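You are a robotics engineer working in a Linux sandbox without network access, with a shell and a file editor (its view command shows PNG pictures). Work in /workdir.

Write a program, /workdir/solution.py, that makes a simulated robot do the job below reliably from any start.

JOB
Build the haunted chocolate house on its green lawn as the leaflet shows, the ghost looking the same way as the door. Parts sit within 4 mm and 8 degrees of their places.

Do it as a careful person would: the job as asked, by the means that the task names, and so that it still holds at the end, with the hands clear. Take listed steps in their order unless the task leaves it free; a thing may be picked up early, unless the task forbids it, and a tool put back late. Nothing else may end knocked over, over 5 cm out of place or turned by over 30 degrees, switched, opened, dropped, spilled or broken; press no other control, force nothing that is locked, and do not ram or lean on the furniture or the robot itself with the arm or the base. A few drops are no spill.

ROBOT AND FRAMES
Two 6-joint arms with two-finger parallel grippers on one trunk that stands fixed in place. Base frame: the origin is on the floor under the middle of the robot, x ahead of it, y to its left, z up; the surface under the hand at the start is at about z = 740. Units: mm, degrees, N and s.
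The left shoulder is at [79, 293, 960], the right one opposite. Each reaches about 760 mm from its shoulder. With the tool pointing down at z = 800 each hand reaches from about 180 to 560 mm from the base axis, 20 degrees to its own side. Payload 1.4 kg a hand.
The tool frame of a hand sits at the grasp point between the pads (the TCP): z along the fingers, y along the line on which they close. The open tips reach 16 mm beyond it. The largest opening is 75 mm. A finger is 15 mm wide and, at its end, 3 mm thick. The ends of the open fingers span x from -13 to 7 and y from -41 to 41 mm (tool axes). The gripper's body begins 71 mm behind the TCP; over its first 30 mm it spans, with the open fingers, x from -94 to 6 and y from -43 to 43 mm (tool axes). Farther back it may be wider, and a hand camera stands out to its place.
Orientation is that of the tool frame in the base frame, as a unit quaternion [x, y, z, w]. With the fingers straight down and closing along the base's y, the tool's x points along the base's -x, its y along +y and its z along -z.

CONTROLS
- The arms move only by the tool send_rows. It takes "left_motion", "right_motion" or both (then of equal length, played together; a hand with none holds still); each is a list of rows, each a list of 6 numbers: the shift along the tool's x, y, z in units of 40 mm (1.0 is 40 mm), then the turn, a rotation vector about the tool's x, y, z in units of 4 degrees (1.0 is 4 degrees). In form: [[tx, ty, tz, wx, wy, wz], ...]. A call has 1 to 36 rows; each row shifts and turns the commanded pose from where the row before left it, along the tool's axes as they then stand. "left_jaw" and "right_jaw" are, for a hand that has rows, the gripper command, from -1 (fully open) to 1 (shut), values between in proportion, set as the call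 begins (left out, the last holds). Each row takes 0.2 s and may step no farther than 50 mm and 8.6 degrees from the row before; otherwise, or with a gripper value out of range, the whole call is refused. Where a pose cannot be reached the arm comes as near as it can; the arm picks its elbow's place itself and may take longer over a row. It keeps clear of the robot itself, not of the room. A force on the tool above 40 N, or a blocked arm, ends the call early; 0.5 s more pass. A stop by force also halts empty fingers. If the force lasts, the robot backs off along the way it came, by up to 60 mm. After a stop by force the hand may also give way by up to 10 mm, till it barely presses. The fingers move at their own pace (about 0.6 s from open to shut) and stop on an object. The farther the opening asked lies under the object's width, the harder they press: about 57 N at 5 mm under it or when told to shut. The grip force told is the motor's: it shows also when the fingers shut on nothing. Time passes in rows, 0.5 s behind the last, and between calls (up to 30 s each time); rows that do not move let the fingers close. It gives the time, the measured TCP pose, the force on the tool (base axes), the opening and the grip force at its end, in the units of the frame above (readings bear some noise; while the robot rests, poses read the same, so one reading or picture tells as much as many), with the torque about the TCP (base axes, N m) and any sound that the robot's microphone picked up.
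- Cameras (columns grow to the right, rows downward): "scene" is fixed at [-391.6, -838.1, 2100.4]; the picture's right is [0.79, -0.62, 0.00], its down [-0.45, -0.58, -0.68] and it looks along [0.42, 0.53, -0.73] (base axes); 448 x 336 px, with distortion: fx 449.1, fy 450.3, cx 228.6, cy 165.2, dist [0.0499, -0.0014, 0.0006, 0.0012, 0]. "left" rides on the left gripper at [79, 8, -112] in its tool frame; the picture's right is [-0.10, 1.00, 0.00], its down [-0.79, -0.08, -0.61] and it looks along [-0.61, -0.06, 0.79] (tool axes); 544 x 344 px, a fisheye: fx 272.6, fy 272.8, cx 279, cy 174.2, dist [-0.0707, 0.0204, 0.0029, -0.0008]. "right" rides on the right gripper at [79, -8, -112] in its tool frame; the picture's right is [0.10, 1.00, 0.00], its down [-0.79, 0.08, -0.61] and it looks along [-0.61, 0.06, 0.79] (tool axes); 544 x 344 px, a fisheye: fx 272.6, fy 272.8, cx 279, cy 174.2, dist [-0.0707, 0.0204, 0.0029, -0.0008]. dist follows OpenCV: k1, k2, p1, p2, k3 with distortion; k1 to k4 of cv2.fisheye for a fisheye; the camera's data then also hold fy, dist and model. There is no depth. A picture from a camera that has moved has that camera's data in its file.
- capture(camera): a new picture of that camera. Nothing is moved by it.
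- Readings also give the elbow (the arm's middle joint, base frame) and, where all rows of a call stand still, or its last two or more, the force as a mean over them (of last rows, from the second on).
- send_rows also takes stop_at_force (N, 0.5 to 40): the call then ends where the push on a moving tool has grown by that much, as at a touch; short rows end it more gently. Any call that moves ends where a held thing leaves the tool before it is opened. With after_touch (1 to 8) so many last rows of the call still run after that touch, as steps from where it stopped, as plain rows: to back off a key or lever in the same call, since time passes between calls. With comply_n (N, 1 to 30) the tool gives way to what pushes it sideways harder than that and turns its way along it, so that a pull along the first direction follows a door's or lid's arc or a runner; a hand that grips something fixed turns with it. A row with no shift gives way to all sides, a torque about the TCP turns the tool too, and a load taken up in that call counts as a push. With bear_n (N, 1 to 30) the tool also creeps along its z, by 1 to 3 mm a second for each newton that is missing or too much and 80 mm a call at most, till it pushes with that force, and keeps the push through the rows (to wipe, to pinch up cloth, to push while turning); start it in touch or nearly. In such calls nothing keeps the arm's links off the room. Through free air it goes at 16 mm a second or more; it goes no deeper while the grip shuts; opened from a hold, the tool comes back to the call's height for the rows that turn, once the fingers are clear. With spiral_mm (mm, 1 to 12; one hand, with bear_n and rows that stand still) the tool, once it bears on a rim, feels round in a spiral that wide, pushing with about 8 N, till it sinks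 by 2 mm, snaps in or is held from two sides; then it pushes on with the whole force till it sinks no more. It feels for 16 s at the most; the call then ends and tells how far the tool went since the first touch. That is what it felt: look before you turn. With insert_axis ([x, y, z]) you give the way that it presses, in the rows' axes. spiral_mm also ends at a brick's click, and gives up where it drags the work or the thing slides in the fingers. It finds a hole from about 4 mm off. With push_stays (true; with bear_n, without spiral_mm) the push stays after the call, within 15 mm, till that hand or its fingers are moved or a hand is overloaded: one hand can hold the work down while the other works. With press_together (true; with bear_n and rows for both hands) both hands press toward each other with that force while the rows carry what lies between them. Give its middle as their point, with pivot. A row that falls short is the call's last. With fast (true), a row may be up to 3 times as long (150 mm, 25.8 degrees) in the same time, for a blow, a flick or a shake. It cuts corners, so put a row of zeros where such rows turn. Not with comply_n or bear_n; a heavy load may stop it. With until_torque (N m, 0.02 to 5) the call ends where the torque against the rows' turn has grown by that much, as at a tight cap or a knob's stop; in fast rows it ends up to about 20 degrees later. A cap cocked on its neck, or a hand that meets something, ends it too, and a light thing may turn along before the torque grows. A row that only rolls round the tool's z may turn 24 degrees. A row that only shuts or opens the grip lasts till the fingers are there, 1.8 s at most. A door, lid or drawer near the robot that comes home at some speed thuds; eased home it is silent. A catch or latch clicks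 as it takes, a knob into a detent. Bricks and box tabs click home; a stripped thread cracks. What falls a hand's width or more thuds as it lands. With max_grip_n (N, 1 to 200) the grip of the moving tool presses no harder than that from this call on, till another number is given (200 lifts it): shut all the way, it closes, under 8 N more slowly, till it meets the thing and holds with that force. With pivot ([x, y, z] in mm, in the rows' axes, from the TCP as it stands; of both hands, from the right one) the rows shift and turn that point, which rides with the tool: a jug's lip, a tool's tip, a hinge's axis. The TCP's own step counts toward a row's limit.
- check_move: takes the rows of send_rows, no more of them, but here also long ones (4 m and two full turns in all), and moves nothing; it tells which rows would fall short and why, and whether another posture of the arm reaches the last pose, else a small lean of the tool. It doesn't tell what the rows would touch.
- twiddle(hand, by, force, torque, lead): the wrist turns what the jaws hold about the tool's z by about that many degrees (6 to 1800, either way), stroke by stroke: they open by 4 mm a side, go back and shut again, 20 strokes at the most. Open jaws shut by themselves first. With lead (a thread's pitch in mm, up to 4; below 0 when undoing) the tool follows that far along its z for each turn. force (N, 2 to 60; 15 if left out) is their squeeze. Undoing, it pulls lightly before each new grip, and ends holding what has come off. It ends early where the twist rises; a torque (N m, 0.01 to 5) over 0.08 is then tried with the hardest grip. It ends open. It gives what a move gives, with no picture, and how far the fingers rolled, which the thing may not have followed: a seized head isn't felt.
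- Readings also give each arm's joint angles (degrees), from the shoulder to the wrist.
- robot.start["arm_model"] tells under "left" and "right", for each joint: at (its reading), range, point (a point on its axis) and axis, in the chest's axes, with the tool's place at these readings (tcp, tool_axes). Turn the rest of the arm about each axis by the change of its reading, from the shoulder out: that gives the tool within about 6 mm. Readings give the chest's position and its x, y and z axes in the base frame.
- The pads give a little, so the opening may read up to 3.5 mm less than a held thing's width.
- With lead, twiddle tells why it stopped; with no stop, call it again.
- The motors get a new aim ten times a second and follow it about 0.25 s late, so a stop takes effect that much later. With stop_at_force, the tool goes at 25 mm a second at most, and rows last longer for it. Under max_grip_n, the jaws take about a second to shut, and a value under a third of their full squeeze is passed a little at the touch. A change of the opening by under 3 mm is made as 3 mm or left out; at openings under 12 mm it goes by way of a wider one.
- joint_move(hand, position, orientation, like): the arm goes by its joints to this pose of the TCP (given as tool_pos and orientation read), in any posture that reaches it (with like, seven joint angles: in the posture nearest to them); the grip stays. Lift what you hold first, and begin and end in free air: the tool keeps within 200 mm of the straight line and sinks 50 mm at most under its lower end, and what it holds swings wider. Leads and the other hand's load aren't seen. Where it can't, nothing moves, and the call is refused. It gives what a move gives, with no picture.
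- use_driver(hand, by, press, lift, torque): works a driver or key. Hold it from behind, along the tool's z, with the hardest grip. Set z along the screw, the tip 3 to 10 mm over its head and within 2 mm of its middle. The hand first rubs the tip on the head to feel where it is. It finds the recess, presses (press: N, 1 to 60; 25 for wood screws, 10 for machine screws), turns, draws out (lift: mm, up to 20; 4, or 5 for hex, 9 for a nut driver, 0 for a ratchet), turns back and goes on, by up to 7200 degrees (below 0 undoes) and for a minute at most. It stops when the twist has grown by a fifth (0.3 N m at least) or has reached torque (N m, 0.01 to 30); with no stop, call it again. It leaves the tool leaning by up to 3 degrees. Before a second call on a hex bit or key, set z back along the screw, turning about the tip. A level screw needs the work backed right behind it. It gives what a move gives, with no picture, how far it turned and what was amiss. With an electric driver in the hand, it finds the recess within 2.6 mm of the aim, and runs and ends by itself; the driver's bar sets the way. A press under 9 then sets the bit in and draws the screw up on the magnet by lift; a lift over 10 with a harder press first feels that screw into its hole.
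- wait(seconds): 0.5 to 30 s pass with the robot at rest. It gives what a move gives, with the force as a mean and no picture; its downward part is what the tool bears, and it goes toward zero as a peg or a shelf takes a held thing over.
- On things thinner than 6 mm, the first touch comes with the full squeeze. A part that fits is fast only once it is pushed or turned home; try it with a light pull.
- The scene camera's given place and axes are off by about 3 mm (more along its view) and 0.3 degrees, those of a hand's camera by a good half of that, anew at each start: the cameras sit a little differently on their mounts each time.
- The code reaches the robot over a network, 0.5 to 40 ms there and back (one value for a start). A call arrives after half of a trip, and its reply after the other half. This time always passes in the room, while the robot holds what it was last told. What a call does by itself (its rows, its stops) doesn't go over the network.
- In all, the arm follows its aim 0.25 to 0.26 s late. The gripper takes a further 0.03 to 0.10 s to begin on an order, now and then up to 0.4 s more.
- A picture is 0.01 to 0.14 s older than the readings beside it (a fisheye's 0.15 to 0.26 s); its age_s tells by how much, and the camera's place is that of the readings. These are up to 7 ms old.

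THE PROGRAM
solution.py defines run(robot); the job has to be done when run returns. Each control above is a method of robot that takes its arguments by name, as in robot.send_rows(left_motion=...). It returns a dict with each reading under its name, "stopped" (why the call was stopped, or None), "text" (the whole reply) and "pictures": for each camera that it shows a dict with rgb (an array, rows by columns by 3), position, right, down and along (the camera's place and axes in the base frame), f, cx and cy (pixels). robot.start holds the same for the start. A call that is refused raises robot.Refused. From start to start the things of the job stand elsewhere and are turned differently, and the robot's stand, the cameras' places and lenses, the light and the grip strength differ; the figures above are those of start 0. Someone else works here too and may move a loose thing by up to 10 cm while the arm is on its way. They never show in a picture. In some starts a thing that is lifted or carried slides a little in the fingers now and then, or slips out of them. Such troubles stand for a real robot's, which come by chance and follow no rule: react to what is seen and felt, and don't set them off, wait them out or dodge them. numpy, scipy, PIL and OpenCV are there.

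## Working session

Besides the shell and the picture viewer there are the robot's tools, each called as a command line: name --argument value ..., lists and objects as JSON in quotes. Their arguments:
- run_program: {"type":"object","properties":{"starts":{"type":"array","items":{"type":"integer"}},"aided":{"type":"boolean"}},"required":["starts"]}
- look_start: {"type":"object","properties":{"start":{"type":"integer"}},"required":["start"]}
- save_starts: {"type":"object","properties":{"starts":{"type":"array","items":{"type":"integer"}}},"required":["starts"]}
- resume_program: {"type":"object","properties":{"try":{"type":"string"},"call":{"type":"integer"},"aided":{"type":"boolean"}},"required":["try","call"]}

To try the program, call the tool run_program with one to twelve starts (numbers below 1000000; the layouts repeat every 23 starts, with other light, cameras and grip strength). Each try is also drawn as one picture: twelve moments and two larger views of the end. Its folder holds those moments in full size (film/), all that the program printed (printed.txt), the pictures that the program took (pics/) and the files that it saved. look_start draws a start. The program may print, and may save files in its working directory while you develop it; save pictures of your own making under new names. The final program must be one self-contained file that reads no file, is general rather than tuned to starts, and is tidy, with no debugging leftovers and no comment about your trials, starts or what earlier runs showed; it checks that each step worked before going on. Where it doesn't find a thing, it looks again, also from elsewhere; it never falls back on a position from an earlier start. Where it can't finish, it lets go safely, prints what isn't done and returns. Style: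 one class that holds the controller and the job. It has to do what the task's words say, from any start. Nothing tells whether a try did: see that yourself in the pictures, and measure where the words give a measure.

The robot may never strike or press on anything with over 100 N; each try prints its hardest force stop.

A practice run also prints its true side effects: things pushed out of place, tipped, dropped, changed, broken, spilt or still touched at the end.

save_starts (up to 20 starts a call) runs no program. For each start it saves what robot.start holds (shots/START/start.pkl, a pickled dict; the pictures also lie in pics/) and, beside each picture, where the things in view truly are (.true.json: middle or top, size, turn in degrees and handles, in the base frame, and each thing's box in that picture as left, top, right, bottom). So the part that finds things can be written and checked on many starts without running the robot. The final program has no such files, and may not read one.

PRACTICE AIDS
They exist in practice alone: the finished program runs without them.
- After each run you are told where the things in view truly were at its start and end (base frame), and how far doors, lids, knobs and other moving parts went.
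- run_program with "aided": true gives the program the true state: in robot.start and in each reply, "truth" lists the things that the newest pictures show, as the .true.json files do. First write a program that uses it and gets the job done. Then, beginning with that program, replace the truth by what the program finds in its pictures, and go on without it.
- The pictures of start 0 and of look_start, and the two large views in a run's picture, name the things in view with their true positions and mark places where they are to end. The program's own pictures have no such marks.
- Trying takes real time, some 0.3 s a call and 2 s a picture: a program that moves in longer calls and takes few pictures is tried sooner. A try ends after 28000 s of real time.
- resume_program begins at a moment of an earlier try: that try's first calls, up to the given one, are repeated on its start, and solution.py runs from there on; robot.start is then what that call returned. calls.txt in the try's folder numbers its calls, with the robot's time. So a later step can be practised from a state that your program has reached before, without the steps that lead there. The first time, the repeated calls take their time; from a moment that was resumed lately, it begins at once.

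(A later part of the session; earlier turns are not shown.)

```bash
cd /workdir && cat src/dev.py && cat pt.py && cat ptall.sh && python3 truth.py && ls runs && cat x1.py
```

```text
# ================================================================ development add-on
import pickle, time, traceback, os
np.set_printoptions(precision=1, suppress=True, linewidth=200)


class Proxy:
    def __init__(s, robot, n=0):
        s.r, s.start, s.Refused, s.n, s.log, s.truth = robot, robot.start, robot.Refused, n, [], None

    def __getattr__(s, name):
        def call(**k):
            reply = getattr(s.r, name)(**k)
            s.n += 1
            s.truth = reply.get('truth', s.truth)
            s.log.append((s.n, name, k, {a: b for a, b in reply.items() if a != 'pictures'}))
            return reply
        return call


def draw(view, scale=2):
    im = cv2.resize((255 * (view.rgb[:, :, ::-1] / 255.) ** .75).astype(np.uint8), None, fx=scale, fy=scale, interpolation=cv2.INTER_CUBIC)
    for line, m, q, left in getattr(view, 'fits', []):
        for u, n, mm, qq, l in zip(line.pixels, line.normals, m, q, left):
            p = ((u + (mm - l) * n + .5) * scale - .5)
            c = (0, 255, 0) if qq > .12 and abs(l) < 1 else (0, 255, 255) if qq > .12 else (0, 0, 255)
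            cv2.circle(im, (int(round(p[0] * 4)), int(round(p[1] * 4))), 4, c, -1, cv2.LINE_AA, 2)
    return im


class Dev(Builder):
    def say(s, *a):
        print('[%d %.1f]' % (s.robot.n, s.reply['t']), *a, flush=True)

    def checkpoint(s, tag):
        state = {k: v for k, v in vars(s).items() if k not in ('robot', 'reply')}
        shapes = [t.shape for t in s.things]
        for t in s.things: t.shape = None
        pickle.dump(state, open('ck%03d_%s.pkl' % (s.robot.n, tag), 'wb'))
        for t, shape in zip(s.things, shapes): t.shape = shape

    def resume(s, path):
        vars(s).update(pickle.load(open(path, 'rb')))
        for t in s.things: t.shape = MODELS[t.kind]
        s.robot.n = int(os.path.basename(path)[2:5])

    def play(s, arm, postures, gap=None, pressing=False, **options):
        try:
            lag = super().play(arm, postures, gap, pressing, **options)
        except RuntimeError:
            s.say('STOP', s.reply.get('text', '')[:400])
            raise
        h = arm.hand
        s.say('  play', h[0], len(postures), 'gap %.1f' % arm.gap, 'lag', s.read_tool(h)[:3, :3] @ lag[:3], lag[3:], 'F', s.reply[h + '_contact_force'],
              [l for l in s.reply['text'].split('\n') if 'sound' in l.lower() or 'short' in l.lower() or 'heard' in l.lower()] or '')
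        return lag

    def look(s, arm):
        s.checkpoint('look')
        t = time.time()
        view = super().look(arm)
        cv2.imwrite('ov%03d.jpg' % s.robot.n, draw(view))
        s.say('  look', arm.hand[0], ' '.join('%s%s:%.0f/%d' % ('!' * th.missed, th.kind[:4], 100 * th.support, th.shown) for th in s.things if th.shown), '%.1fs' % (time.time() - t))
        if arm.held:
            th = arm.held
            pose, rates = s.relative(arm.camera, th)
            s.say('    in hand', as_step(th.pose @ arm.grasp.pose), 'sd', np.sqrt(np.diag(rates @ s.covariance @ rates.T)))
            if getattr(s, 'aim', None):
                s.say('    to seat', as_step(between(s.place(s.aim[0]) @ s.aim[1], s.place(th))))
        return view

    def seek(s, thing, views):
        t = time.time()
        found = super().seek(thing, views)
        s.say('seek', thing.kind, '%.2f' % thing.trust, found and as_step(thing.pose), '%.1fs' % (time.time() - t))
        return found

    def take(s, plan):
        g = plan.grasp.pose
        s.aim = None
        s.say('TAKE', plan.thing.kind, plan.arm.hand, 'lean %.0f' % (np.degrees(np.arccos(-g[2, 2])) * np.sign(g[2, 0])), g[:3, 3], 'w', plan.grasp.width, 'gap', plan.start.gap, 'cost %.1f' % plan.cost)
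        return super().take(plan)

    def advance(s, thing, base, spot):
        s.checkpoint('advance')
        super().advance(thing, base, spot)
        if thing.parent is base:
            seat = min(s.seats(thing, spot), key=lambda seat: length(as_step(between(seat, thing.pose))[3:]))
            s.say('PLACED', thing.kind, as_step(between(seat, thing.pose)), s.seated(thing, base, spot))
            s.tell_truth(thing)

    def tell_truth(s, thing):
        T = s.robot.truth or []
        for lawn in [t for t in T if 'lawn' in t['name']]:
            pose = shift(*lawn['centre'][:2], TABLE) @ turn(Z, lawn['yaw'])
            for t in T:
                if thing.kind in t['name']:
                    p = apply(np.linalg.inv(pose), np.array(t['centre'], float))[0]
                    if abs(p[0]) < 150 and abs(p[1]) < 110:
                        s.say('   truth', t['name'], p, '%.1f' % ((t['yaw'] - lawn['yaw'] + 180) % 360 - 180), t['foot_top_z'])

    def insert(s, arm, base, seat):
        s.aim = base, seat
        s.checkpoint('insert')
        s.say('INSERT', arm.held.kind)
        return super().insert(arm, base, seat)

    def set_down(s, arm, base, seat):
        s.aim = base, seat
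        s.checkpoint('setdown')
        s.say('SET DOWN', arm.held.kind)
        return super().set_down(arm, base, seat)


def main(b):
    b.build()


def run(robot):
    b = Dev(Proxy(robot))
    t = time.time()
    try:
        main(b)
    except Exception:
        print(traceback.format_exc())
    print('real %.0f s, cpu %.0f s' % (time.time() - t, time.process_time()))
    pickle.dump(b.robot.log, open('calls.pkl', 'wb'))
# planning-only test with a kinematic fake robot and true poses
import pickle,sys,time
for f in ('p1','p2','p3','p4'):
    src=(src if f!='p1' else '')+open(f'src/{f}.py').read()
open('/tmp/sol_pt.py','w').write(src); exec(compile(src,'/tmp/sol_pt.py','exec'))
from truth import truth
np.set_printoptions(precision=1,suppress=True,linewidth=200)
NAMES={'chocolate lawn':'lawn','slotted block':'block','purple roof':'roof','round tower':'tower','purple spire':'spire','chocolate ghost':'ghost','chocolate pumpkin':'pumpkin','leaflet':'leaflet'}
def tpose(t): return shift(t['centre'][0],t['centre'][1],t['foot_top_z'][0])@turn(Z,t['yaw'])
class Fake:
    Refused=ValueError
    def __init__(s,st):
        s.start=pickle.load(open(f'shots/{st}/start.pkl','rb'));s.d=dict(s.start);s.t=0;s.calls=0;s.d['stopped']=None;s.d['text']=''
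        s.T={}
        for h in SIDE:
            s.T[h]=shift(*s.d[h+'_tool_pos']);s.T[h][:3,:3]=Rotation.from_quat(s.d[h+'_orientation']).as_matrix()
    def send_rows(s,**k):
        s.calls+=1
        for h in SIDE:
            if h+'_motion' not in k: continue
            for r in k[h+'_motion']:
                r=np.array(r)*ROW
                assert length(r[:3])<50 and length(r[3:])<8.6,r
                s.T[h]=s.T[h]@as_pose(r);s.t+=.2
                q=arm_joints(h,s.T[h])
                if not joint_room(q)>-2: print('   BAD',h,q)
            s.t+=.5
            s.d[h+'_tool_pos']=s.T[h][:3,3];s.d[h+'_orientation']=Rotation.from_matrix(s.T[h][:3,:3]).as_quat()
            if h+'_jaw' in k: s.d[h+'_finger_gap']=s.width-.5 if k[h+'_jaw']>.99 else (1-k[h+'_jaw'])*37.5
        return dict(s.d)
class B(Builder):
    pics=0
    def look(s,arm):
        s.pics+=1
        return 1
    def make_view(s,*a): return 1
    def seek(s,th,views):
        T=[t for t in s.T if NAMES.get(t['name'])==th.kind]
        if T: s.reset(th,None,tpose(T[0]),spread(1,1,1,1,1,1))
        elif th.kind=='block': s.reset(th,None,shift(505,455,740)@turn(Z,-100),spread(1,1,1,1,1,1))
        th.face[90]=5
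        return True
    def suppose(s,th,*a):
        f=th.face;super().suppose(th,*a);th.face=f
    def take(s,plan):
        s.robot.width=plan.grasp.width;g=plan.grasp.pose
        lean=np.degrees(np.arccos(-g[2,2]))*np.sign(g[2,0])
        s.o.append('%s:%s%+.0f%s/%.0f c%.1f'%(plan.thing.kind[:4],plan.arm.hand[0],lean,'E' if plan.grasp.width==72 else '',plan.start.gap-plan.grasp.width,plan.cost))
        super().take(plan)
    def drag_block(s,plan,goal):
        s.o.append('DRAG%s'%as_step(between(s.block.pose,goal))[[0,1,5]].round());super().drag_block(plan,goal)
if __name__=='__main__':
  for st in map(int,sys.argv[1:]):
    r=Fake(st);b=B(r);b.T=truth(st);b.o=[];t0=time.time()
    import os
    if os.environ.get('NOISE'):
        rng=np.random.default_rng(st+int(os.environ['NOISE']))
        for a in b.arms.values(): a.offsets=rng.normal(0,2,6);a.base.pose=as_pose(rng.normal(0,1,6)*[7,5,5,.3,.3,.3])
    b.build()
    print(st,'sim %.0f s, %d calls, %d pics, cpu %.0f'%(r.t,r.calls,b.pics,time.time()-t0),' '.join(b.o),flush=True)
#!/bin/bash
export OMP_NUM_THREADS=1 OPENBLAS_NUM_THREADS=1
mkdir -p /tmp/pt; echo $@ | tr ' ' '\n' | xargs -P 2 -I{} sh -c 'timeout 150 python3 pt.py {} > /tmp/pt/{}.txt 2>&1 || echo {} TIMEOUT/ERR >> /tmp/pt/{}.txt'
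for s in $@; do uniq -c /tmp/pt/$s.txt | tail -12 | cut -c6-; done
 0 lawn  433  119 -121 | bloc  411  413 -111 | roof  495 -170  -90 | towe  276 -230  180 | spir  487 -298  147 | ghos  315  -90  -75 | pump  599 -119  -41 |  [740.0, 756.0] [349.4, 185.0, 958.2] [323.6, -84.6, 958.5]
 1 lawn  509   31  -24 | bloc  560  291  -95 | roof  641 -258  -81 | towe  438 -219   85 | spir  476 -368   88 | ghos  618 -398 -123 | pump  373 -308 -140 |  [740.0, 756.0] [269.0, 448.9, 1013.1] [249.5, -470.8, 1013.7]
 2 lawn  461  221   -1 | bloc  444  469  -62 | roof  448 -196  -85 | towe  544    9  -52 | spir  284 -206   41 | ghos  323  -12   73 | pump  256  294  -29 |  [740.0, 756.0] [367.5, 276.3, 958.5] [274.1, -12.3, 958.3]
 3 lawn  436  110 -103 | bloc  471  386  -97 | roof  646  -33  -87 | towe  351 -203  -11 | spir  638  110  101 | ghos  450 -334   75 | pump  543 -275 -124 |  [740.0, 756.0] [234.4, 496.0, 988.0] [262.5, -75.4, 982.3]
 4 lawn  413  122   87 | bloc  408  395  -78 | roof  446 -252  -98 | towe  374 -127   63 | spir  259   11   29 | ghos  211  226   -9 | pump  287  -85  117 |  [740.0, 756.0] [305.2, 134.2, 998.6] [259.6, -84.5, 993.8]
 5 lawn  551  160    1 | bloc -- | roof  581  -30   -5 | towe  361  -51 -122 | spir  358 -157 -109 | ghos  511 -162   69 | pump  409  333 -140 |  [740.0, 756.0] [212.3, 511.8, 992.9] [272.6, -17.6, 989.7]
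 6 lawn  504  167 -112 | bloc  458  460 -116 | roof  612 -106  -10 | towe  383 -208 -131 | spir  297   -2  -16 | ghos  412  -41  -87 | pump  299 -108  160 |  [740.0, 756.0] [224.0, 505.0, 990.8] [271.8, -28.0, 958.8]
 7 lawn  524  207  176 | bloc  473  420  -95 | roof  619  -49 -109 | towe  480 -112 -126 | spir  566 -317 -154 | ghos  432   12 -113 | pump  423 -295   93 |  [740.0, 756.0] [364.3, 282.4, 958.3] [266.7, -64.8, 990.8]
 8 lawn  497  182  -26 | bloc  479  469  -74 | roof  489  -72   81 | towe  624  -36 -171 | spir  351  -70  177 | ghos  346 -230  119 | pump  506 -198   51 |  [740.0, 756.0] [212.7, 514.3, 997.4] [270.1, -39.1, 958.7]
 9 lawn  418   98  -93 | bloc  440  348  -83 | roof  472 -254   14 | towe  342 -177  -23 | spir  453  -91  166 | ghos  267  -49  135 | pump  535  -89  116 |  [740.0, 756.0] [299.4, 149.0, 1014.3] [356.0, -171.5, 957.6]
10 lawn  404   48 -163 | bloc  346  340  -64 | roof  525 -323   49 | towe  302 -203   64 | spir  252 -362 -151 | ghos  398 -160  141 | pump  342 -373  132 |  [740.0, 756.0] [318.6, 98.6, 958.4] [352.1, -179.7, 958.3]
11 lawn  541  132  103 | bloc  566  409 -105 | roof  607 -231 -100 | towe  500 -407   11 | spir  472 -150  139 | ghos  407 -258 -157 | pump  398  -74 -116 |  [740.0, 756.0] [258.6, 464.1, 958.1] [261.9, -459.8, 957.0]
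12 lawn  432  210   96 | bloc  451  513 -107 | roof  561  -23  178 | towe  548 -180  138 | spir  383 -167   11 | ghos  351    6   77 | pump  408  -80  128 |  [740.0, 756.0] [309.5, 245.5, 958.3] [273.5, -16.1, 958.3]
13 lawn  563  252 -177 | bloc  546  477 -104 | roof  621  -31  103 | towe  555 -276  146 | spir  410  -57 -160 | ghos  458 -184 -177 | pump  391   46  -87 |  [740.0, 756.0] [367.3, 239.4, 958.6] [271.1, -34.9, 992.3]
14 lawn  497  115   99 | bloc  487  390  -87 | roof  518 -165  -89 | towe  513 -376  130 | spir  373  -95  169 | ghos  339   -2  170 | pump  400 -180 -100 |  [740.0, 756.0] [256.3, 463.2, 1018.1] [303.3, -140.5, 958.5]
15 lawn  428  184  176 | bloc  398  431  -98 | roof  499 -105 -172 | towe  329   20  155 | spir  653 -178 -122 | ghos  377 -102 -114 | pump  266  -78   44 |  [740.0, 756.0] [195.9, 522.0, 957.6] [303.2, -386.4, 955.8]
16 lawn  485   50 -175 | bloc  556  347 -120 | roof  620 -168   81 | towe  440 -162 -172 | spir  415 -317   14 | ghos  681   23 -167 | pump  525 -291   90 |  [740.0, 756.0] [313.5, 538.1, 958.2] [323.1, -83.3, 958.6]
17 lawn  563  106  175 | bloc  489  310  -86 | roof  728 -306 -101 | towe  476 -163 -144 | spir  352    8  167 | ghos  393 -191  -54 | pump  407  -64  -73 |  [740.0, 756.0] [258.2, 461.0, 1010.0] [356.2, -171.5, 958.4]
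18 lawn  418  149  173 | bloc  483  391  -63 | roof  557 -290  166 | towe  406 -285 -116 | spir  570 -135  142 | ghos  294  -27   69 | pump  296 -102   30 |  [740.0, 756.0] [313.8, 113.8, 990.6] [321.5, -92.3, 958.3]
19 lawn  455   56  -84 | bloc  445  288  -89 | roof  494 -213  163 | towe  311 -317  119 | spir  276  -82  -31 | ghos  383 -358   94 | pump  292   45  -41 |  [740.0, 756.0] [310.4, 122.4, 991.7] [296.9, -152.5, 990.7]
20 lawn  449   64   -8 | bloc  418  332  -69 | roof  475 -253 -152 | towe  327 -362 -107 | spir  385 -111 -153 | ghos  288 -115   87 | pump  238  121  -60 |  [740.0, 756.0] [320.5, 96.2, 958.4] [344.3, -192.8, 958.4]
21 lawn  544  170   -3 | bloc  512  403  -85 | roof  618 -101  -34 | towe  397 -365  -87 | spir  479 -142  112 | ghos  527   23 -113 | pump  700 -259  -53 |  [740.0, 756.0] [370.3, 223.5, 958.6] [273.8, -440.9, 1000.9]
22 lawn  476   77  108 | bloc  339  393 -100 | roof  500 -211  -92 | towe  377 -242  120 | spir  258  -60  -24 | ghos  290  274 -167 | pump  247   14 -115 |  [740.0, 756.0] [299.5, 149.7, 987.0] [302.2, -140.4, 1015.9]
('chocolate ghost', (34.0, 34.0, 58.0), (740.0, 798.0))
('chocolate lawn', (280.0, 200.0, 16.0), (740.0, 756.0))
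('chocolate pumpkin', (40.0, 40.0, 46.0), (740.0, 786.0))
('door gable', (110.0, 11.0, 118.0), (748.0, 866.0))
('leaflet', (420.0, 193.0, 265.0), (740.0, 1005.0))
('moon gable', (110.0, 8.0, 118.0), (748.0, 866.0))
('purple roof', (136.0, 112.0, 92.0), (740.0, 832.0))
('purple spire', (46.0, 46.0, 65.0), (740.0, 805.0))
('round tower', (40.0, 40.0, 118.0), (740.0, 858.0))
('side wall', (72.0, 8.0, 64.0), (748.0, 812.0))
('slotted block', (130.0, 230.0, 18.0), (740.0, 758.0))
('tombstone', (30.0, 8.0, 44.0), (748.0, 792.0))
002_start1
004_start2
005_start2
006_start19
007_start19
008_start19
009_start10
009_start3
009_start9
010_start17
010_start19
011_start17
011_start19
def main(b):
    b.survey()
    if b.lawn.pose[0,3] < 500:
        del b.steps[4:]
        b.survey = lambda: None
        return b.build()
    start = b.lawn.pose
    goal = shift(-70, 0) @ start
    plan = b.plan(b.lawn, start, [goal]); arm = plan.arm
    b.take(plan)
    tool = b.place(arm.tool)
    for k in range(1, 8):
        b.slide(arm, shift(-12 * k) @ tool, 0.15, pressing=True)
        b.say([(t['centre'], t['yaw']) for t in b.robot.capture(camera='left')['truth'] if 'lawn' in t['name']], b.reply['left_wrist_torque'], b.posture(arm) - arm.joints)
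    b.let_go(arm, None)
    b.park(arm)
```

View /workdir/start0/pics/000_scene.png

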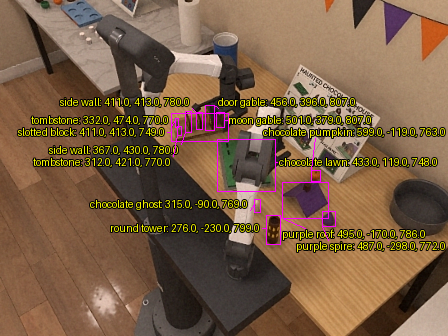

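```bash
cd /workdir && ls runs/011_start19 | head -50; cat runs/011_start19/printed.txt | head -60; ls shots/19 shots/19/pics
```

```text
calls.pkl
calls.txt
ck002_look.pkl
ck004_look.pkl
ck006_look.pkl
ck008_look.pkl
ck011_look.pkl
ck013_look.pkl
ck015_look.pkl
ck017_look.pkl
ck018_advance.pkl
film
film.png
ov003.jpg
ov005.jpg
ov007.jpg
ov009.jpg
ov012.jpg
ov014.jpg
ov016.jpg
ov018.jpg
pics
printed.txt
solution.py
[1 3.2]   play l 12 gap 75.0 lag [-0.3  0.4 -1. ] [-0.2 -0.1  0.1] F [-0.9, -0.4, 0.1] 
[2 5.6]   play r 9 gap 75.0 lag [1.2 0.7 2.3] [-0.  -0.1 -0. ] F [0.0, 0.6, 1.2] 
[3 5.6]   look r  3.0s
[4 7.9]   play r 8 gap 75.0 lag [ 0.6 -0.4 -0.9] [0.3 0.3 0.1] F [-0.3, 0.3, 0.0] 
[5 7.9]   look r  1.6s
[6 10.6]   play r 10 gap 75.0 lag [ 0.9 -1.5  0.9] [ 0.  -0.1 -0.1] F [-1.2, 0.1, 0.3] 
[7 10.6]   look r  1.7s
[8 12.9]   play r 8 gap 75.0 lag [1.  0.9 0.6] [-0.3 -0.1  0.1] F [-0.8, -0.5, -0.8] 
[9 12.9]   look r  1.3s
[10 16.8]   play r 16 gap 75.0 lag [-1.2 -0.8  1.1] [ 0.4 -0.3 -0.2] F [0.5, 0.0, 0.3] 
[11 20.3]   play l 15 gap 75.0 lag [-1.1  0.2  2. ] [ 0.1 -0.2 -0.4] F [-1.5, 0.5, 0.4] 
[12 20.3]   look l  1.6s
[13 22.6]   play l 8 gap 75.0 lag [-0.   0.6  0.4] [ 0.1  0.1 -0.3] F [0.9, -0.5, 0.1] 
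[14 22.6]   look l  1.6s
[15 25.9]   play l 13 gap 75.0 lag [-0.8  0.1  0.8] [ 0.  -0.1  0.2] F [0.2, 0.0, 0.0] 
[16 25.9]   look l  1.5s
[17 28.9]   play l 11 gap 75.0 lag [0.4 0.2 0.7] [-0.   0.  -0.2] F [-0.8, -0.9, -1.1] 
[18 28.9]   look l  1.6s
[18 28.9] seek lawn 0.90 [445.2  50.8 740.   -0.   -0.  -83.5] 1.4s
[18 28.9] seek block 0.87 [431.1 283.8 740.   -0.    0.  -89.3] 1.7s
[18 28.9] seek roof 0.95 [ 480.5 -215.4  740.1    0.     0.   -16.7] 0.8s
[18 28.9] seek tower 0.78 [ 297.  -323.2  740.    -0.     0.     0. ] 0.3s
[18 28.9] seek spire 0.93 [261.2 -86.1 739.9  -0.    0.    0. ] 0.3s
[18 28.9] seek ghost 0.79 [ 368.8 -365.6  740.    -0.    -0.    -0. ] 0.4s
[18 28.9] seek pumpkin 0.72 [277.4  41.  740.    0.   -0.   -0. ] 0.4s
[18 28.9] seek leaflet 0.82 [737.6  22.2 740.1   0.    0.  -93.4] 0.6s
Traceback (most recent call last):
  File "solution.py", line 1582, in run
    main(b)
    ~~~~^^^
  File "solution.py", line 1592, in main
    return b.build()
           ~~~~~~~^^
  File "solution.py", line 1445, in build
    self.advance(thing, base, spot)
    ~~~~~~~~~~~~^^^^^^^^^^^^^^^^^^^
  File "solution.py", line 1544, in advance
    s.checkpoint('advance')
    ~~~~~~~~~~~~^^^^^^^^^^^
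  File "solution.py", line 1498, in checkpoint
    pickle.dump(state, open('ck%03d_%s.pkl' % (s.robot.n, tag), 'wb'))
    ~~~~~~~~~~~^^^^^^^^^^^^^^^^^^^^^^^^^^^^^^^^^^^^^^^^^^^^^^^^^^^^^^^
AttributeError: Can't get local object 'main.<locals>.<lambda>'

real 42 s, cpu 8 s
shots/19:
pics
start.pkl

shots/19/pics:
000_left.json
000_left.png
000_left.true.json
000_right.json
000_right.png
000_right.true.json
000_scene.json
000_scene.png
000_scene.true.json
```

```bash
cd /workdir && export OMP_NUM_THREADS=1 OPENBLAS_NUM_THREADS=1 && ./ptall.sh 19 3 18 15 && ./build.sh dev && python3 -c "import ast;ast.parse(open('solution.py').read())"
```

```text
 1 19 sim 316 s, 136 calls, 84 pics, cpu 26 side:l-8/24 c3.2 side:l-16/16 c3.7 moon:l-16/24 c3.9 door:l-8/24 c3.6 roof:r-32/24 c4.4 towe:r-16/24 c3.4 spir:r-16/24 c4.0 tomb:l-40/24 c6.3 tomb:l-24/24 c4.6 pump:l+24/24 c5.2 ghos:r-8/24 c3.8
 1 3 TIMEOUT/ERR
 8 there is no clear way
 1 Not done: roof, tower, spire, tombstone, tombstone, pumpkin, ghost
 1 18 sim 146 s, 62 calls, 39 pics, cpu 11 side:l-8/24 c3.2 side:l+0/16 c3.5 moon:l-40/24 c5.0 door:l+0/24 c3.9 roof:r-32/24 c4.8
 1 15 TIMEOUT/ERR
```

run_program --starts '[19]' --aided true

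```text
start 19: the program ran to its end; ended at 52 s after 28 calls; force stops 0; side effects: hh side is still touched; picture: runs/012_start19/film.png
truly, at the start (base frame, mm): chocolate lawn middle [455.0, 56.0, 748.0], turned -84.0 degrees; moon gable middle [541.0, 289.0, 807.0], turned -89.0 degrees; door gable middle [493.0, 288.0, 807.0], turned -89.0 degrees; purple roof middle [494.0, -213.0, 786.0], turned 163.0 degrees; side wall middle [445.0, 288.0, 780.0], turned -89.0 degrees; side wall middle [397.0, 287.0, 780.0], turned -89.0 degrees; round tower middle [311.0, -317.0, 799.0], turned 119.0 degrees; purple spire middle [276.0, -82.0, 772.0], turned -31.0 degrees; tombstone middle [348.0, 315.0, 770.0], turned -89.0 degrees; tombstone middle [349.0, 259.0, 770.0], turned -89.0 degrees; chocolate ghost middle [383.0, -358.0, 769.0], turned 94.0 degrees; chocolate pumpkin middle [292.0, 45.0, 763.0], turned -41.0 degrees; slotted block middle [445.0, 288.0, 749.0], turned -89.0 degrees
truly, at the end (base frame, mm): chocolate lawn middle [455.0, 56.0, 748.0], turned -84.0 degrees; moon gable middle [541.0, 289.0, 807.0], turned -89.0 degrees; door gable middle [493.0, 288.0, 807.0], turned -89.0 degrees; purple roof middle [494.0, -213.0, 786.0], turned 163.0 degrees; side wall middle [445.0, 288.0, 780.0], turned -89.0 degrees; side wall middle [467.0, 133.0, 859.0], turned 6.0 degrees; round tower middle [311.0, -317.0, 799.0], turned 119.0 degrees; purple spire middle [276.0, -82.0, 772.0], turned -31.0 degrees; tombstone middle [348.0, 315.0, 770.0], turned -89.0 degrees; tombstone middle [349.0, 259.0, 770.0], turned -89.0 degrees; chocolate ghost middle [383.0, -358.0, 769.0], turned 94.0 degrees; chocolate pumpkin middle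 [292.0, 45.0, 763.0], turned -41.0 degrees; slotted block middle [445.0, 288.0, 749.0], turned -89.0 degrees; leaflet middle [750.0, 28.0, 873.0], turned -93.0 degrees
75 [275.1  41.7 740.    0.   -0.    0. ] 0.4s
[18 28.9] seek leaflet 0.86 [737.   23.  740.   -0.    0.  -93.4] 0.6s
[18 28.9] TAKE side wall left lean 0 [ 0.  0. 54.] w 8 gap 32.0 cost 3.2
[19 39.5]   play l 13 gap 32.2 lag [ 0.2  0.3 -2. ] [ 0.1 -0.2 -0.1] F [0.6, -0.3, 0.2] 
[20 39.5]   look l lawn:89/132 leaf:93/41 tomb:70/27 tomb:73/22 side:94/49 side:77/71 door:80/123 moon:73/66 2.1s
[21 41.3]   play l 5 gap 32.2 lag [ 0.3 -0.1  1. ] [-0.2 -0.1 -0.1] F [0.2, 0.5, 0.6] 
[22 41.3]   look l lawn:80/99 leaf:97/31 tomb:69/29 tomb:70/20 side:84/62 side:74/87 door:77/137 moon:73/73 1.3s
[23 43.3]   play l 6 gap 32.2 lag [ 0.6 -0.1  0.6] [ 0.  -0.1  0.3] F [0.1, -0.3, 0.2] 
[24 43.3]   look l lawn:75/73 leaf:100/20 tomb:74/39 tomb:70/20 side:83/77 side:68/93 door:80/176 moon:66/29 1.4s
[25 45.4]   play l 1 gap 7.2 lag [0.5 0.2 0.5] [ 0.  -0.1  0.2] F [0.8, 0.2, 0.4] 
[26 48.0]   play l 10 gap 7.2 lag [-0.6 -0.3 -0.2] [ 0.  -0.1  0.2] F [0.5, -1.5, -1.0] 
[27 51.9]   play l 16 gap 7.2 lag [ 0.4 -0.3  1.5] [ 0.1 -0.4  0.2] F [-0.6, -0.3, 0.5] 
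Traceback (most recent call last):
  File "solution.py", line 1581, in run
    main(b)
    ~~~~^^^
  File "solution.py", line 1574, in main
    b.build()
    ~~~~~~~^^
  File "solution.py", line 1444, in build
    self.advance(thing, base, spot)
    ~~~~~~~~~~~~^^^^^^^^^^^^^^^^^^^
  File "solution.py", line 1544, in advance
    super().advance(thing, base, spot)
    ~~~~~~~~~~~~~~~^^^^^^^^^^^^^^^^^^^
  File "solution.py", line 1434, in advance
    seat = self.carry(arm, base, self.seats(thing, spot))
  File "solution.py", line 1265, in carry
    view = self.look_holding(arm)
  File "solution.py", line 1252, in look_holding
    return self.look(arm)
           ~~~~~~~~~^^^^^
  File "solution.py", line 1521, in look
    s.say('  look', arm.hand[0], ' '.join('%s%s:%.0f/%d' % ('!' * th.missed, th.kind[:4], 100 * th.support, th.shown) for th in s.things if th.shown), '%.1fs' % (time.time() - t))
                                 ~~~~~~~~^^^^^^^^^^^^^^^^^^^^^^^^^^^^^^^^^^^^^^^^^^^^^^^^^^^^^^^^^^^^^^^^^^^^^^^^^^^^^^^^^^^^^^^^^^^^^^^^^^^^^^^^^^^^
  File "solution.py", line 1521, in <genexpr>
    s.say('  look', arm.hand[0], ' '.join('%s%s:%.0f/%d' % ('!' * th.missed, th.kind[:4], 100 * th.support, th.shown) for th in s.things if th.shown), '%.1fs' % (time.time() - t))
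                                                            ~~~~^~~~~~~~~~~
TypeError: can't multiply sequence by non-int of type 'numpy.bool'

real 63 s, cpu 11 s
```

```bash
cd /workdir && python3 - <<'E'
s=open('src/dev.py').read()
s=s.replace("'!' * th.missed","'!' * bool(th.missed)")
s=s.replace("""    def play(s, arm,""","""    def survey(s):
        if not s.robot.n: super().survey()

    def play(s, arm,""",1)
open('src/dev.py','w').write(s)
E
cat > res.sh <<'E'
#!/bin/bash
# ./res.sh RUN CKNAME [python statement run after resuming]
cd /workdir; ls runs/$1/$2* | head -3
f=$(ls /workdir/runs/$1/$2* | head -1)
printf 'def main(b):\n    b.resume("%s")\n    %s\n    b.build()\n' "$f" "${3:-pass}" > /tmp/xres.py
./build.sh dev /tmp/xres.py && python3 -c "import ast;ast.parse(open('solution.py').read())"
E
chmod +x res.sh; ./res.sh 012_start19 ck027; cat runs/012_start19/calls.txt | tail -5
```

```text
runs/012_start19/ck027_look.pkl
24 43.4 s capture
25 45.4 s send_rows
26 48.0 s send_rows
27 51.9 s send_rows
28 52.0 s capture
```

View /workdir/runs/012_start19/ov028.jpg

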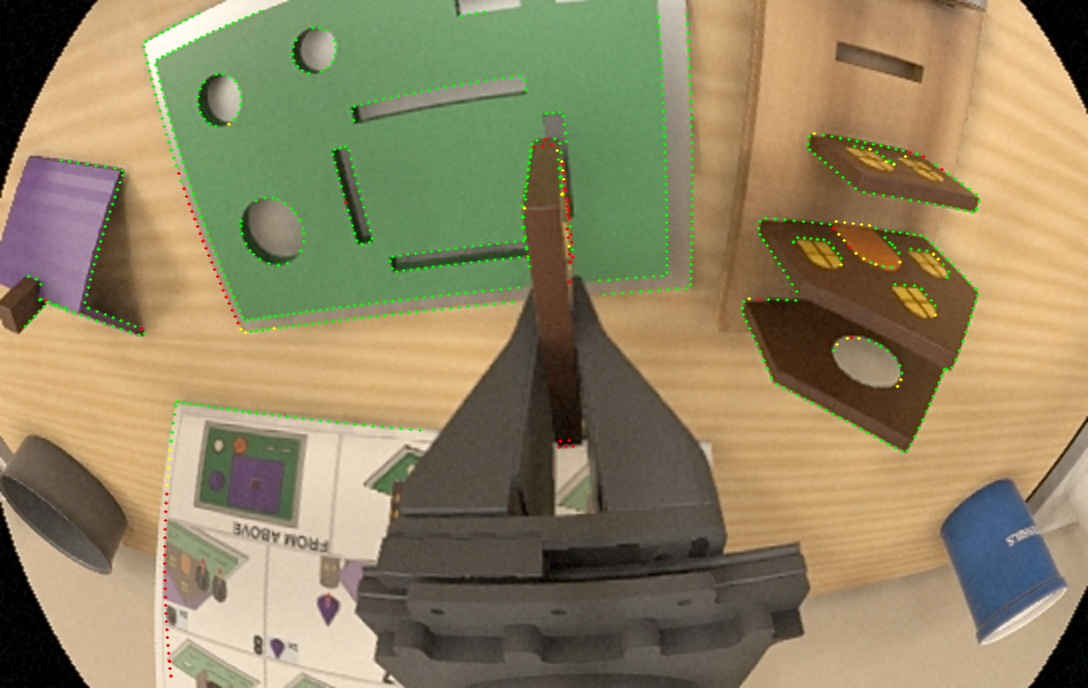

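```bash
cd /workdir && cat vt.py | head -60; ls runs/012_start19/pics | tail -6
cat > lk.py <<'E'
# offline replay of one look: python3 lk.py RUN N [x0 y0 x1 y1 scale]
import pickle,sys,json,glob
src=''.join(open(f'src/{f}.py').read() for f in ('p1','p2','p3','p4','dev'))
open('/tmp/sol_lk.py','w').write(src); exec(compile(src,'/tmp/sol_lk.py','exec'))
from PIL import Image
def picture(run,n):
    log=pickle.load(open(f'runs/{run}/calls.pkl','rb'))
    caps=[c for c in log if c[1]=='capture']
    k=[c[0] for c in caps].index(n); cam=caps[k][2]['camera']
    files=sorted(f for f in glob.glob(f'runs/{run}/pics/*.png'))
    files=files[len(files)-len(caps):]
    d=json.load(open(files[k][:-4]+'.json')); d['rgb']=np.array(Image.open(files[k]).convert('RGB'))
    last=[c for c in log if c[0]<n and c[1]!='capture']
    return cam,d,(last[-1][3] if last else None),caps[k][3]
class R:
    Refused=ValueError
    def __init__(s,run,n):
        s.cam,s.pic,s.last,s.cap=picture(run,n)
        s.start=pickle.load(open('shots/19/start.pkl','rb'))
    def capture(s,camera): return dict(s.cap,pictures={camera:s.pic})
def load(run,n):
    r=R(run,n);b=Dev(Proxy(r));b.resume(f'runs/{run}/ck{n-1:03d}_look.pkl');b.reply=r.last or b.reply;b.checkpoint=lambda t:None
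    return b,b.arms[r.cam]
if __name__=='__main__':
    run,n=sys.argv[1],int(sys.argv[2]);b,arm=load(run,n)
    os.chdir('/tmp');view=b.look(arm)
    a=[int(v) for v in sys.argv[3:]] or [0,0,544,344,2]
    k=a[4];im=draw(view,k)[a[1]*k:a[3]*k,a[0]*k:a[2]*k]
    if len(sys.argv)>3:
        view.fits=[];im=np.hstack([im,draw(view,k)[a[1]*k:a[3]*k,a[0]*k:a[2]*k]])
    cv2.imwrite('/tmp/lk.png',im)
E
python3 lk.py 012_start19 28 240 50 320 240 5
```

```text
# offline vision test helpers
import pickle,sys,time,json
for f in ('p1','p2'): exec(open(f'src/{f}.py').read())
from montage import mont
from truth import truth
np.set_printoptions(precision=2,suppress=True,linewidth=200)
NAMES={'chocolate lawn':'lawn','slotted block':'block','purple roof':'roof','round tower':'tower','purple spire':'spire','chocolate ghost':'ghost','chocolate pumpkin':'pumpkin','leaflet':'leaflet'}
def tpose(t): return shift(t['centre'][0],t['centre'][1],t['foot_top_z'][0])@turn(Z,t['yaw'])
def seed(b,T,sd=1.0):
    for t in T:
        k=NAMES.get(t['name'])
        for th in b.things:
            if th.kind==k: b.reset(th,None,tpose(t),spread(sd,sd,.2,.1,.1,sd))
def draw(view,scale=2,label=''):
    im=cv2.resize((255*(view.rgb[:,:,::-1]/255.)**.75).astype(np.uint8),None,fx=scale,fy=scale,interpolation=cv2.INTER_CUBIC)
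    for line,m,q,left in getattr(view,'fits',[]):
        for u,n,mm,qq,l in zip(line.pixels,line.normals,m,q,left):
            p=((u+(mm-l)*n+.5)*scale-.5)
            c=(0,255,0) if qq>.12 and abs(l)<1 else (0,255,255) if qq>.12 else (0,0,255)
            cv2.circle(im,(int(round(p[0]*4)),int(round(p[1]*4))),4,c,-1,cv2.LINE_AA,2)
    cv2.putText(im,str(label),(5,20),0,.7,(0,255,255),2)
    return im
def absorb(b,view):
    o=[]
    for th in b.things:
        if th.parent is None and th.pose is not None:
            mem=b.remember();s=b.fit(view,b.family(th))
            if s is None: continue
            o.append('%s %.2f/%d'%(th.kind,s,sum(t.shown for t in b.family(th))))
            if s<.4: b.restore(mem)
    return o
if __name__=='__main__':
    L=pickle.load(open('runs/006_start19/log.pkl','rb'))
    b=Builder(Record(start=pickle.load(open('shots/19/start.pkl','rb'))));seed(b,truth(19))
    ims=[]
    for i,l in enumerate(L[:45]):
        t0=time.time();arm=b.arms[l['cam']];arm.gap=l['read'][l['cam']+'_finger_gap']
        v=b.make_view(arm,l['pic']);t1=time.time();o=absorb(b,v)
        print(i,l['cam'],v.table,o,'%.2f %.2f'%(t1-t0,time.time()-t1))
        if i in (0,17,22,30,38,42): ims.append(draw(v,1.5,i))
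    cv2.imwrite('v/m.png',mont(ims,2))
    for a in b.arms.values(): print(a.offsets,as_step(a.base.pose),as_step(a.flange.pose),as_step(between(a.mount,a.camera.pose)))
    for th in b.things: print(th.kind,as_step(th.pose) if th.pose is not None else None)
    b=Builder(Record(start=pickle.load(open('shots/19/start.pkl','rb'))));seed(b,truth(19));ims=[]
    for i,l in enumerate(L[:45]):
        arm=b.arms[l['cam']];v=b.make_view(arm,l['pic']);o=absorb(b,v)
        if i in (0,30,38,22): ims.append(draw(v,4,i)[{0:0,30:50,38:650,22:200}[i]:][:700,{0:850,30:700,38:700,22:500}[i]:][:,:800])
    cv2.imwrite('v/m.png',mont(ims,2))
028_left.json
028_left.png
030_left.json
030_left.png
036_left.json
036_left.png
[28 51.9]   look l lawn:94/421 leaf:57/65 side:59/34 side:86/59 door:82/96 moon:87/62 roof:97/62 0.3s
[28 51.9]     in hand [-0.1 -0.9  0.1 -0.   0.1 -0. ] sd [1.8 1.6 1.4 0.7 1.3 0.7]
```

View /tmp/lk.png

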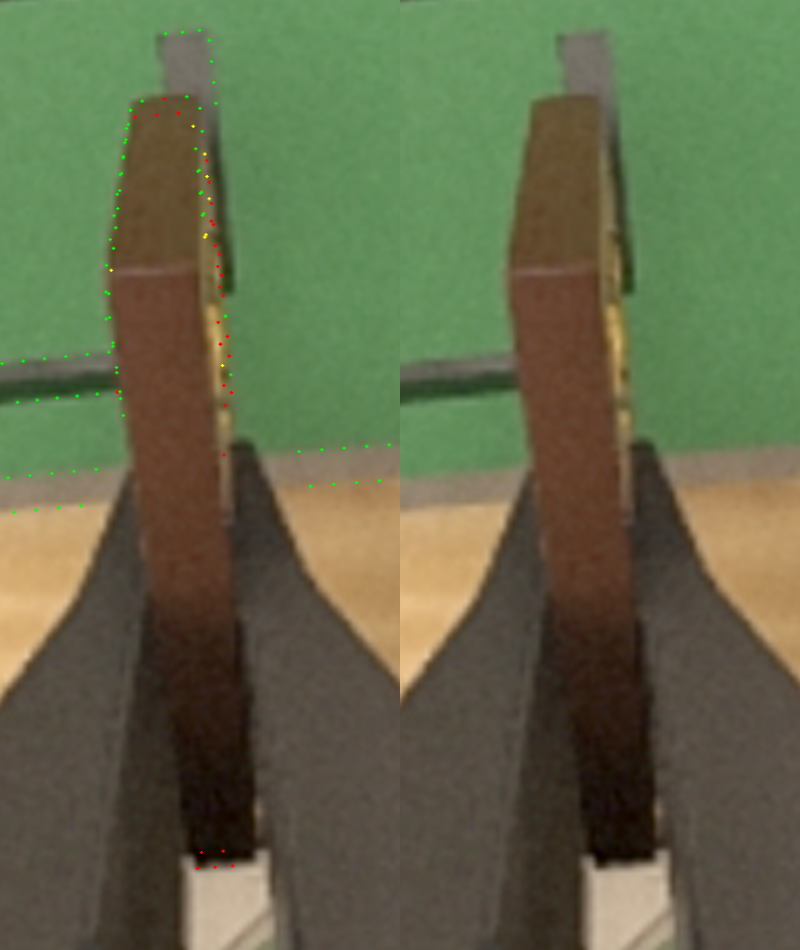

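resume_program --try "012_start19" --call 27 --aided true

```text
start 19: the program crashed; ended at 52 s after 0 calls; force stops 0; side effects: hh side is still touched; picture: runs/013_start19/film.png
truly, at the start (base frame, mm): chocolate lawn middle [455.0, 56.0, 748.0], turned -84.0 degrees; moon gable middle [541.0, 289.0, 807.0], turned -89.0 degrees; door gable middle [493.0, 288.0, 807.0], turned -89.0 degrees; purple roof middle [494.0, -213.0, 786.0], turned 163.0 degrees; side wall middle [445.0, 288.0, 780.0], turned -89.0 degrees; side wall middle [397.0, 287.0, 780.0], turned -89.0 degrees; round tower middle [311.0, -317.0, 799.0], turned 119.0 degrees; purple spire middle [276.0, -82.0, 772.0], turned -31.0 degrees; tombstone middle [348.0, 315.0, 770.0], turned -89.0 degrees; tombstone middle [349.0, 259.0, 770.0], turned -89.0 degrees; chocolate ghost middle [383.0, -358.0, 769.0], turned 94.0 degrees; chocolate pumpkin middle [292.0, 45.0, 763.0], turned -41.0 degrees; slotted block middle [445.0, 288.0, 749.0], turned -89.0 degrees
truly, at the end (base frame, mm): chocolate lawn middle [455.0, 56.0, 748.0], turned -84.0 degrees; moon gable middle [541.0, 289.0, 807.0], turned -89.0 degrees; door gable middle [493.0, 288.0, 807.0], turned -89.0 degrees; purple roof middle [494.0, -213.0, 786.0], turned 163.0 degrees; side wall middle [445.0, 288.0, 780.0], turned -89.0 degrees; side wall middle [467.0, 133.0, 859.0], turned 6.0 degrees; round tower middle [311.0, -317.0, 799.0], turned 119.0 degrees; purple spire middle [276.0, -82.0, 772.0], turned -31.0 degrees; tombstone middle [348.0, 315.0, 770.0], turned -89.0 degrees; tombstone middle [349.0, 259.0, 770.0], turned -89.0 degrees; chocolate ghost middle [383.0, -358.0, 769.0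], turned 94.0 degrees; chocolate pumpkin middle [292.0, 45.0, 763.0], turned -41.0 degrees; slotted block middle [445.0, 288.0, 749.0], turned -89.0 degrees; leaflet middle [750.0, 28.0, 873.0], turned -93.0 degrees
Traceback (most recent call last):
  File "solution.py", line 1581, in run
    b = Dev(Proxy(robot))
  File "solution.py", line 474, in __init__
    self.arms = {hand: self.add_arm(hand) for hand in SIDE}
                       ~~~~~~~~~~~~^^^^^^
  File "solution.py", line 503, in add_arm
    arm.mount = between(tool, self.camera_pose(self.reply['pictures'][hand]))
                                               ~~~~~~~~~~~~~~~~~~~~~~^^^^^^
KeyError: 'left'
```

```bash
cd /workdir && python3 - <<'E'
s=open('src/dev.py').read()
s=s.replace("""        state = {k: v for k, v in vars(s).items() if k not in ('robot', 'reply')}
""","""        state = {k: v for k, v in vars(s).items() if k not in ('robot', 'reply')}
        state['reply'] = {k: v for k, v in s.reply.items() if k != 'pictures'}
""")
s=s.replace("""    b = Dev(Proxy(robot))
""","""    proxy = Proxy(robot)
    if len(robot.start.get('pictures') or {}) < 2:
        proxy.start = pickle.load(open('/workdir/shots/19/start.pkl', 'rb'))
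    b = Dev(proxy)
    b.reply = robot.start
""")
open('src/dev.py','w').write(s)
E
./res.sh 012_start19 ck027
```

```text
runs/012_start19/ck027_look.pkl
```

resume_program --try "012_start19" --call 27 --aided true

```text
start 19: the program ran to its end; ended at 205 s after 92 calls; force stops 0; side effects: hh side is still touched; picture: runs/014_start19/film.png
truly, at the start (base frame, mm): chocolate lawn middle [455.0, 56.0, 748.0], turned -84.0 degrees; moon gable middle [541.0, 289.0, 807.0], turned -89.0 degrees; door gable middle [493.0, 288.0, 807.0], turned -89.0 degrees; purple roof middle [494.0, -213.0, 786.0], turned 163.0 degrees; side wall middle [445.0, 288.0, 780.0], turned -89.0 degrees; side wall middle [397.0, 287.0, 780.0], turned -89.0 degrees; round tower middle [311.0, -317.0, 799.0], turned 119.0 degrees; purple spire middle [276.0, -82.0, 772.0], turned -31.0 degrees; tombstone middle [348.0, 315.0, 770.0], turned -89.0 degrees; tombstone middle [349.0, 259.0, 770.0], turned -89.0 degrees; chocolate ghost middle [383.0, -358.0, 769.0], turned 94.0 degrees; chocolate pumpkin middle [292.0, 45.0, 763.0], turned -41.0 degrees; slotted block middle [445.0, 288.0, 749.0], turned -89.0 degrees
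truly, at the end (base frame, mm): chocolate lawn middle [455.0, 56.0, 748.0], turned -84.0 degrees; moon gable middle [541.0, 289.0, 807.0], turned -89.0 degrees; door gable middle [493.0, 288.0, 807.0], turned -89.0 degrees; purple roof middle [494.0, -213.0, 786.0], turned 163.0 degrees; side wall middle [152.0, 415.0, 983.0], turned -124.0 degrees; side wall middle [468.0, 134.0, 778.0], turned 6.0 degrees; round tower middle [311.0, -317.0, 799.0], turned 119.0 degrees; purple spire middle [276.0, -82.0, 772.0], turned -31.0 degrees; tombstone middle [348.0, 315.0, 770.0], turned -89.0 degrees; tombstone middle [349.0, 259.0, 770.0], turned -89.0 degrees; chocolate ghost middle [383.0, -358.0, 769.0], turned 94.0 degrees; chocolate pumpkin middle [292.0, 45.0, 763.0], turned -41.0 degrees; slotted block middle [445.0, 288.0, 749.0], turned -89.0 degrees
3 0.2 0.9 0.1 1.1 0.5]
[103 171.3]     to seat [ 7.4 -7.2 11.7 -1.2  4.  -0.1]
[104 178.4]   play l 31 gap 7.3 lag [-2.1  0.1  4.8] [-0.1  0.3  0. ] F [-0.7, 1.1, 4.9] 
[105 178.4]   look l lawn:86/431 leaf:62/40 side:53/103 side:69/26 door:89/36 moon:86/37 roof:82/79 2.4s
[105 178.4]     in hand [-3.9 -2.3  1.8  0.7 -2.8  0.6] sd [1.3 0.2 1.1 0.1 1.1 0.5]
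[105 178.4]     to seat [ 2.8  1.6  4.7 -0.1 -0.  -0.3]
[106 180.4]   play l 5 gap 7.3 lag [-1.6 -0.  -0.8] [-0.2  0.5  0.1] F [-0.2, 0.7, -0.9] 
the side wall did not go in
[107 182.4]   play l 7 gap 7.3 lag [ 6.8 -4.9 -0.3] [ 1.3 -1.6 -0. ] F [-1.7, 1.5, -1.1] 
[108 183.6]   play l 2 gap 7.3 lag [ 7.6 -5.   0.6] [ 1.5 -1.9 -0.1] F [0.1, -0.7, -0.5] 
[109 183.6]   look l lawn:95/381 leaf:63/76 side:43/84 side:74/42 door:85/61 moon:94/47 roof:95/109 2.5s
[109 183.6]     in hand [-1.8 -2.4  2.   0.6  0.4  1.2] sd [0.6 0.2 1.2 0.1 0.8 0.4]
[109 183.6]     to seat [-1.2  8.8 77.3  1.6 -0.8 -0.9]
[109 183.6] INSERT side wall
[110 185.9]   play l 7 gap 7.3 lag [-5.3  3.8  1.5] [-0.9  1.4  0.2] F [0.7, -0.5, 0.1] 
[111 185.9]   look l !lawn:26/375 leaf:46/61 side:26/92 side:35/37 door:74/46 moon:67/52 !roof:25/79 3.4s
[111 185.9]     in hand [-1.8 -2.5  2.   0.6  0.4  1.2] sd [1.5 0.2 1.4 0.1 1.4 0.4]
[111 185.9]     to seat [ 5.2 -6.6 24.2 -1.4  3.9  0. ]
[112 187.8]   play l 3 gap 7.3 lag [-5.4  4.1 -0.9] [-1.1  0.9  0.2] F [0.5, -0.4, 0.0] 
[113 187.8]   look l lawn:82/395 leaf:66/64 side:61/97 side:39/41 door:86/50 moon:91/47 roof:82/73 2.1s
[113 187.8]     in hand [-1.9 -2.5  2.   0.6  0.4  1.2] sd [2.  0.3 1.6 0.2 1.8 0.4]
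[113 187.8]     to seat [ 3.7 -5.8 12.4 -0.9  4.1  0.2]
[114 195.1]   play l 31 gap 7.3 lag [-4.1  1.6  5.4] [-0.6  0.6 -0.4] F [-1.6, 1.2, 5.3] 
[115 195.1]   look l lawn:87/422 leaf:71/52 side:65/93 side:63/30 door:83/36 moon:92/38 roof:84/75 3.0s
[115 195.1]     in hand [-2.4 -2.5  1.2  0.6 -1.1  1.3] sd [1.4 0.3 0.9 0.1 1.  0.4]
[115 195.1]     to seat [ 3.1 -0.   6.7 -0.7  1.1 -0. ]
[116 197.2]   play l 6 gap 7.3 lag [-3.6  1.6 -0.7] [-0.4  0.6  0. ] F [-1.6, 0.5, 0.0] 
the side wall did not go in
Not done: side wall, moon gable, door gable, roof, tower, spire, tombstone, tombstone, pumpkin, ghost
[117 199.2]   play l 7 gap 7.3 lag [-1.1  1.3  1. ] [-0.1  0.2 -0.1] F [-2.0, 1.6, -1.4] 
[118 203.8]   play l 19 gap 7.3 lag [-2.9  0.9  4.8] [-0.4 -0.2  0.1] F [0.5, 1.2, 0.3] 
[119 204.6]   play r 1 gap 75.0 lag [-0.9 -0.5  0.1] [0.2 0.2 0.1] F [-0.4, 0.0, -0.2] 
real 267 s, cpu 18 s
```

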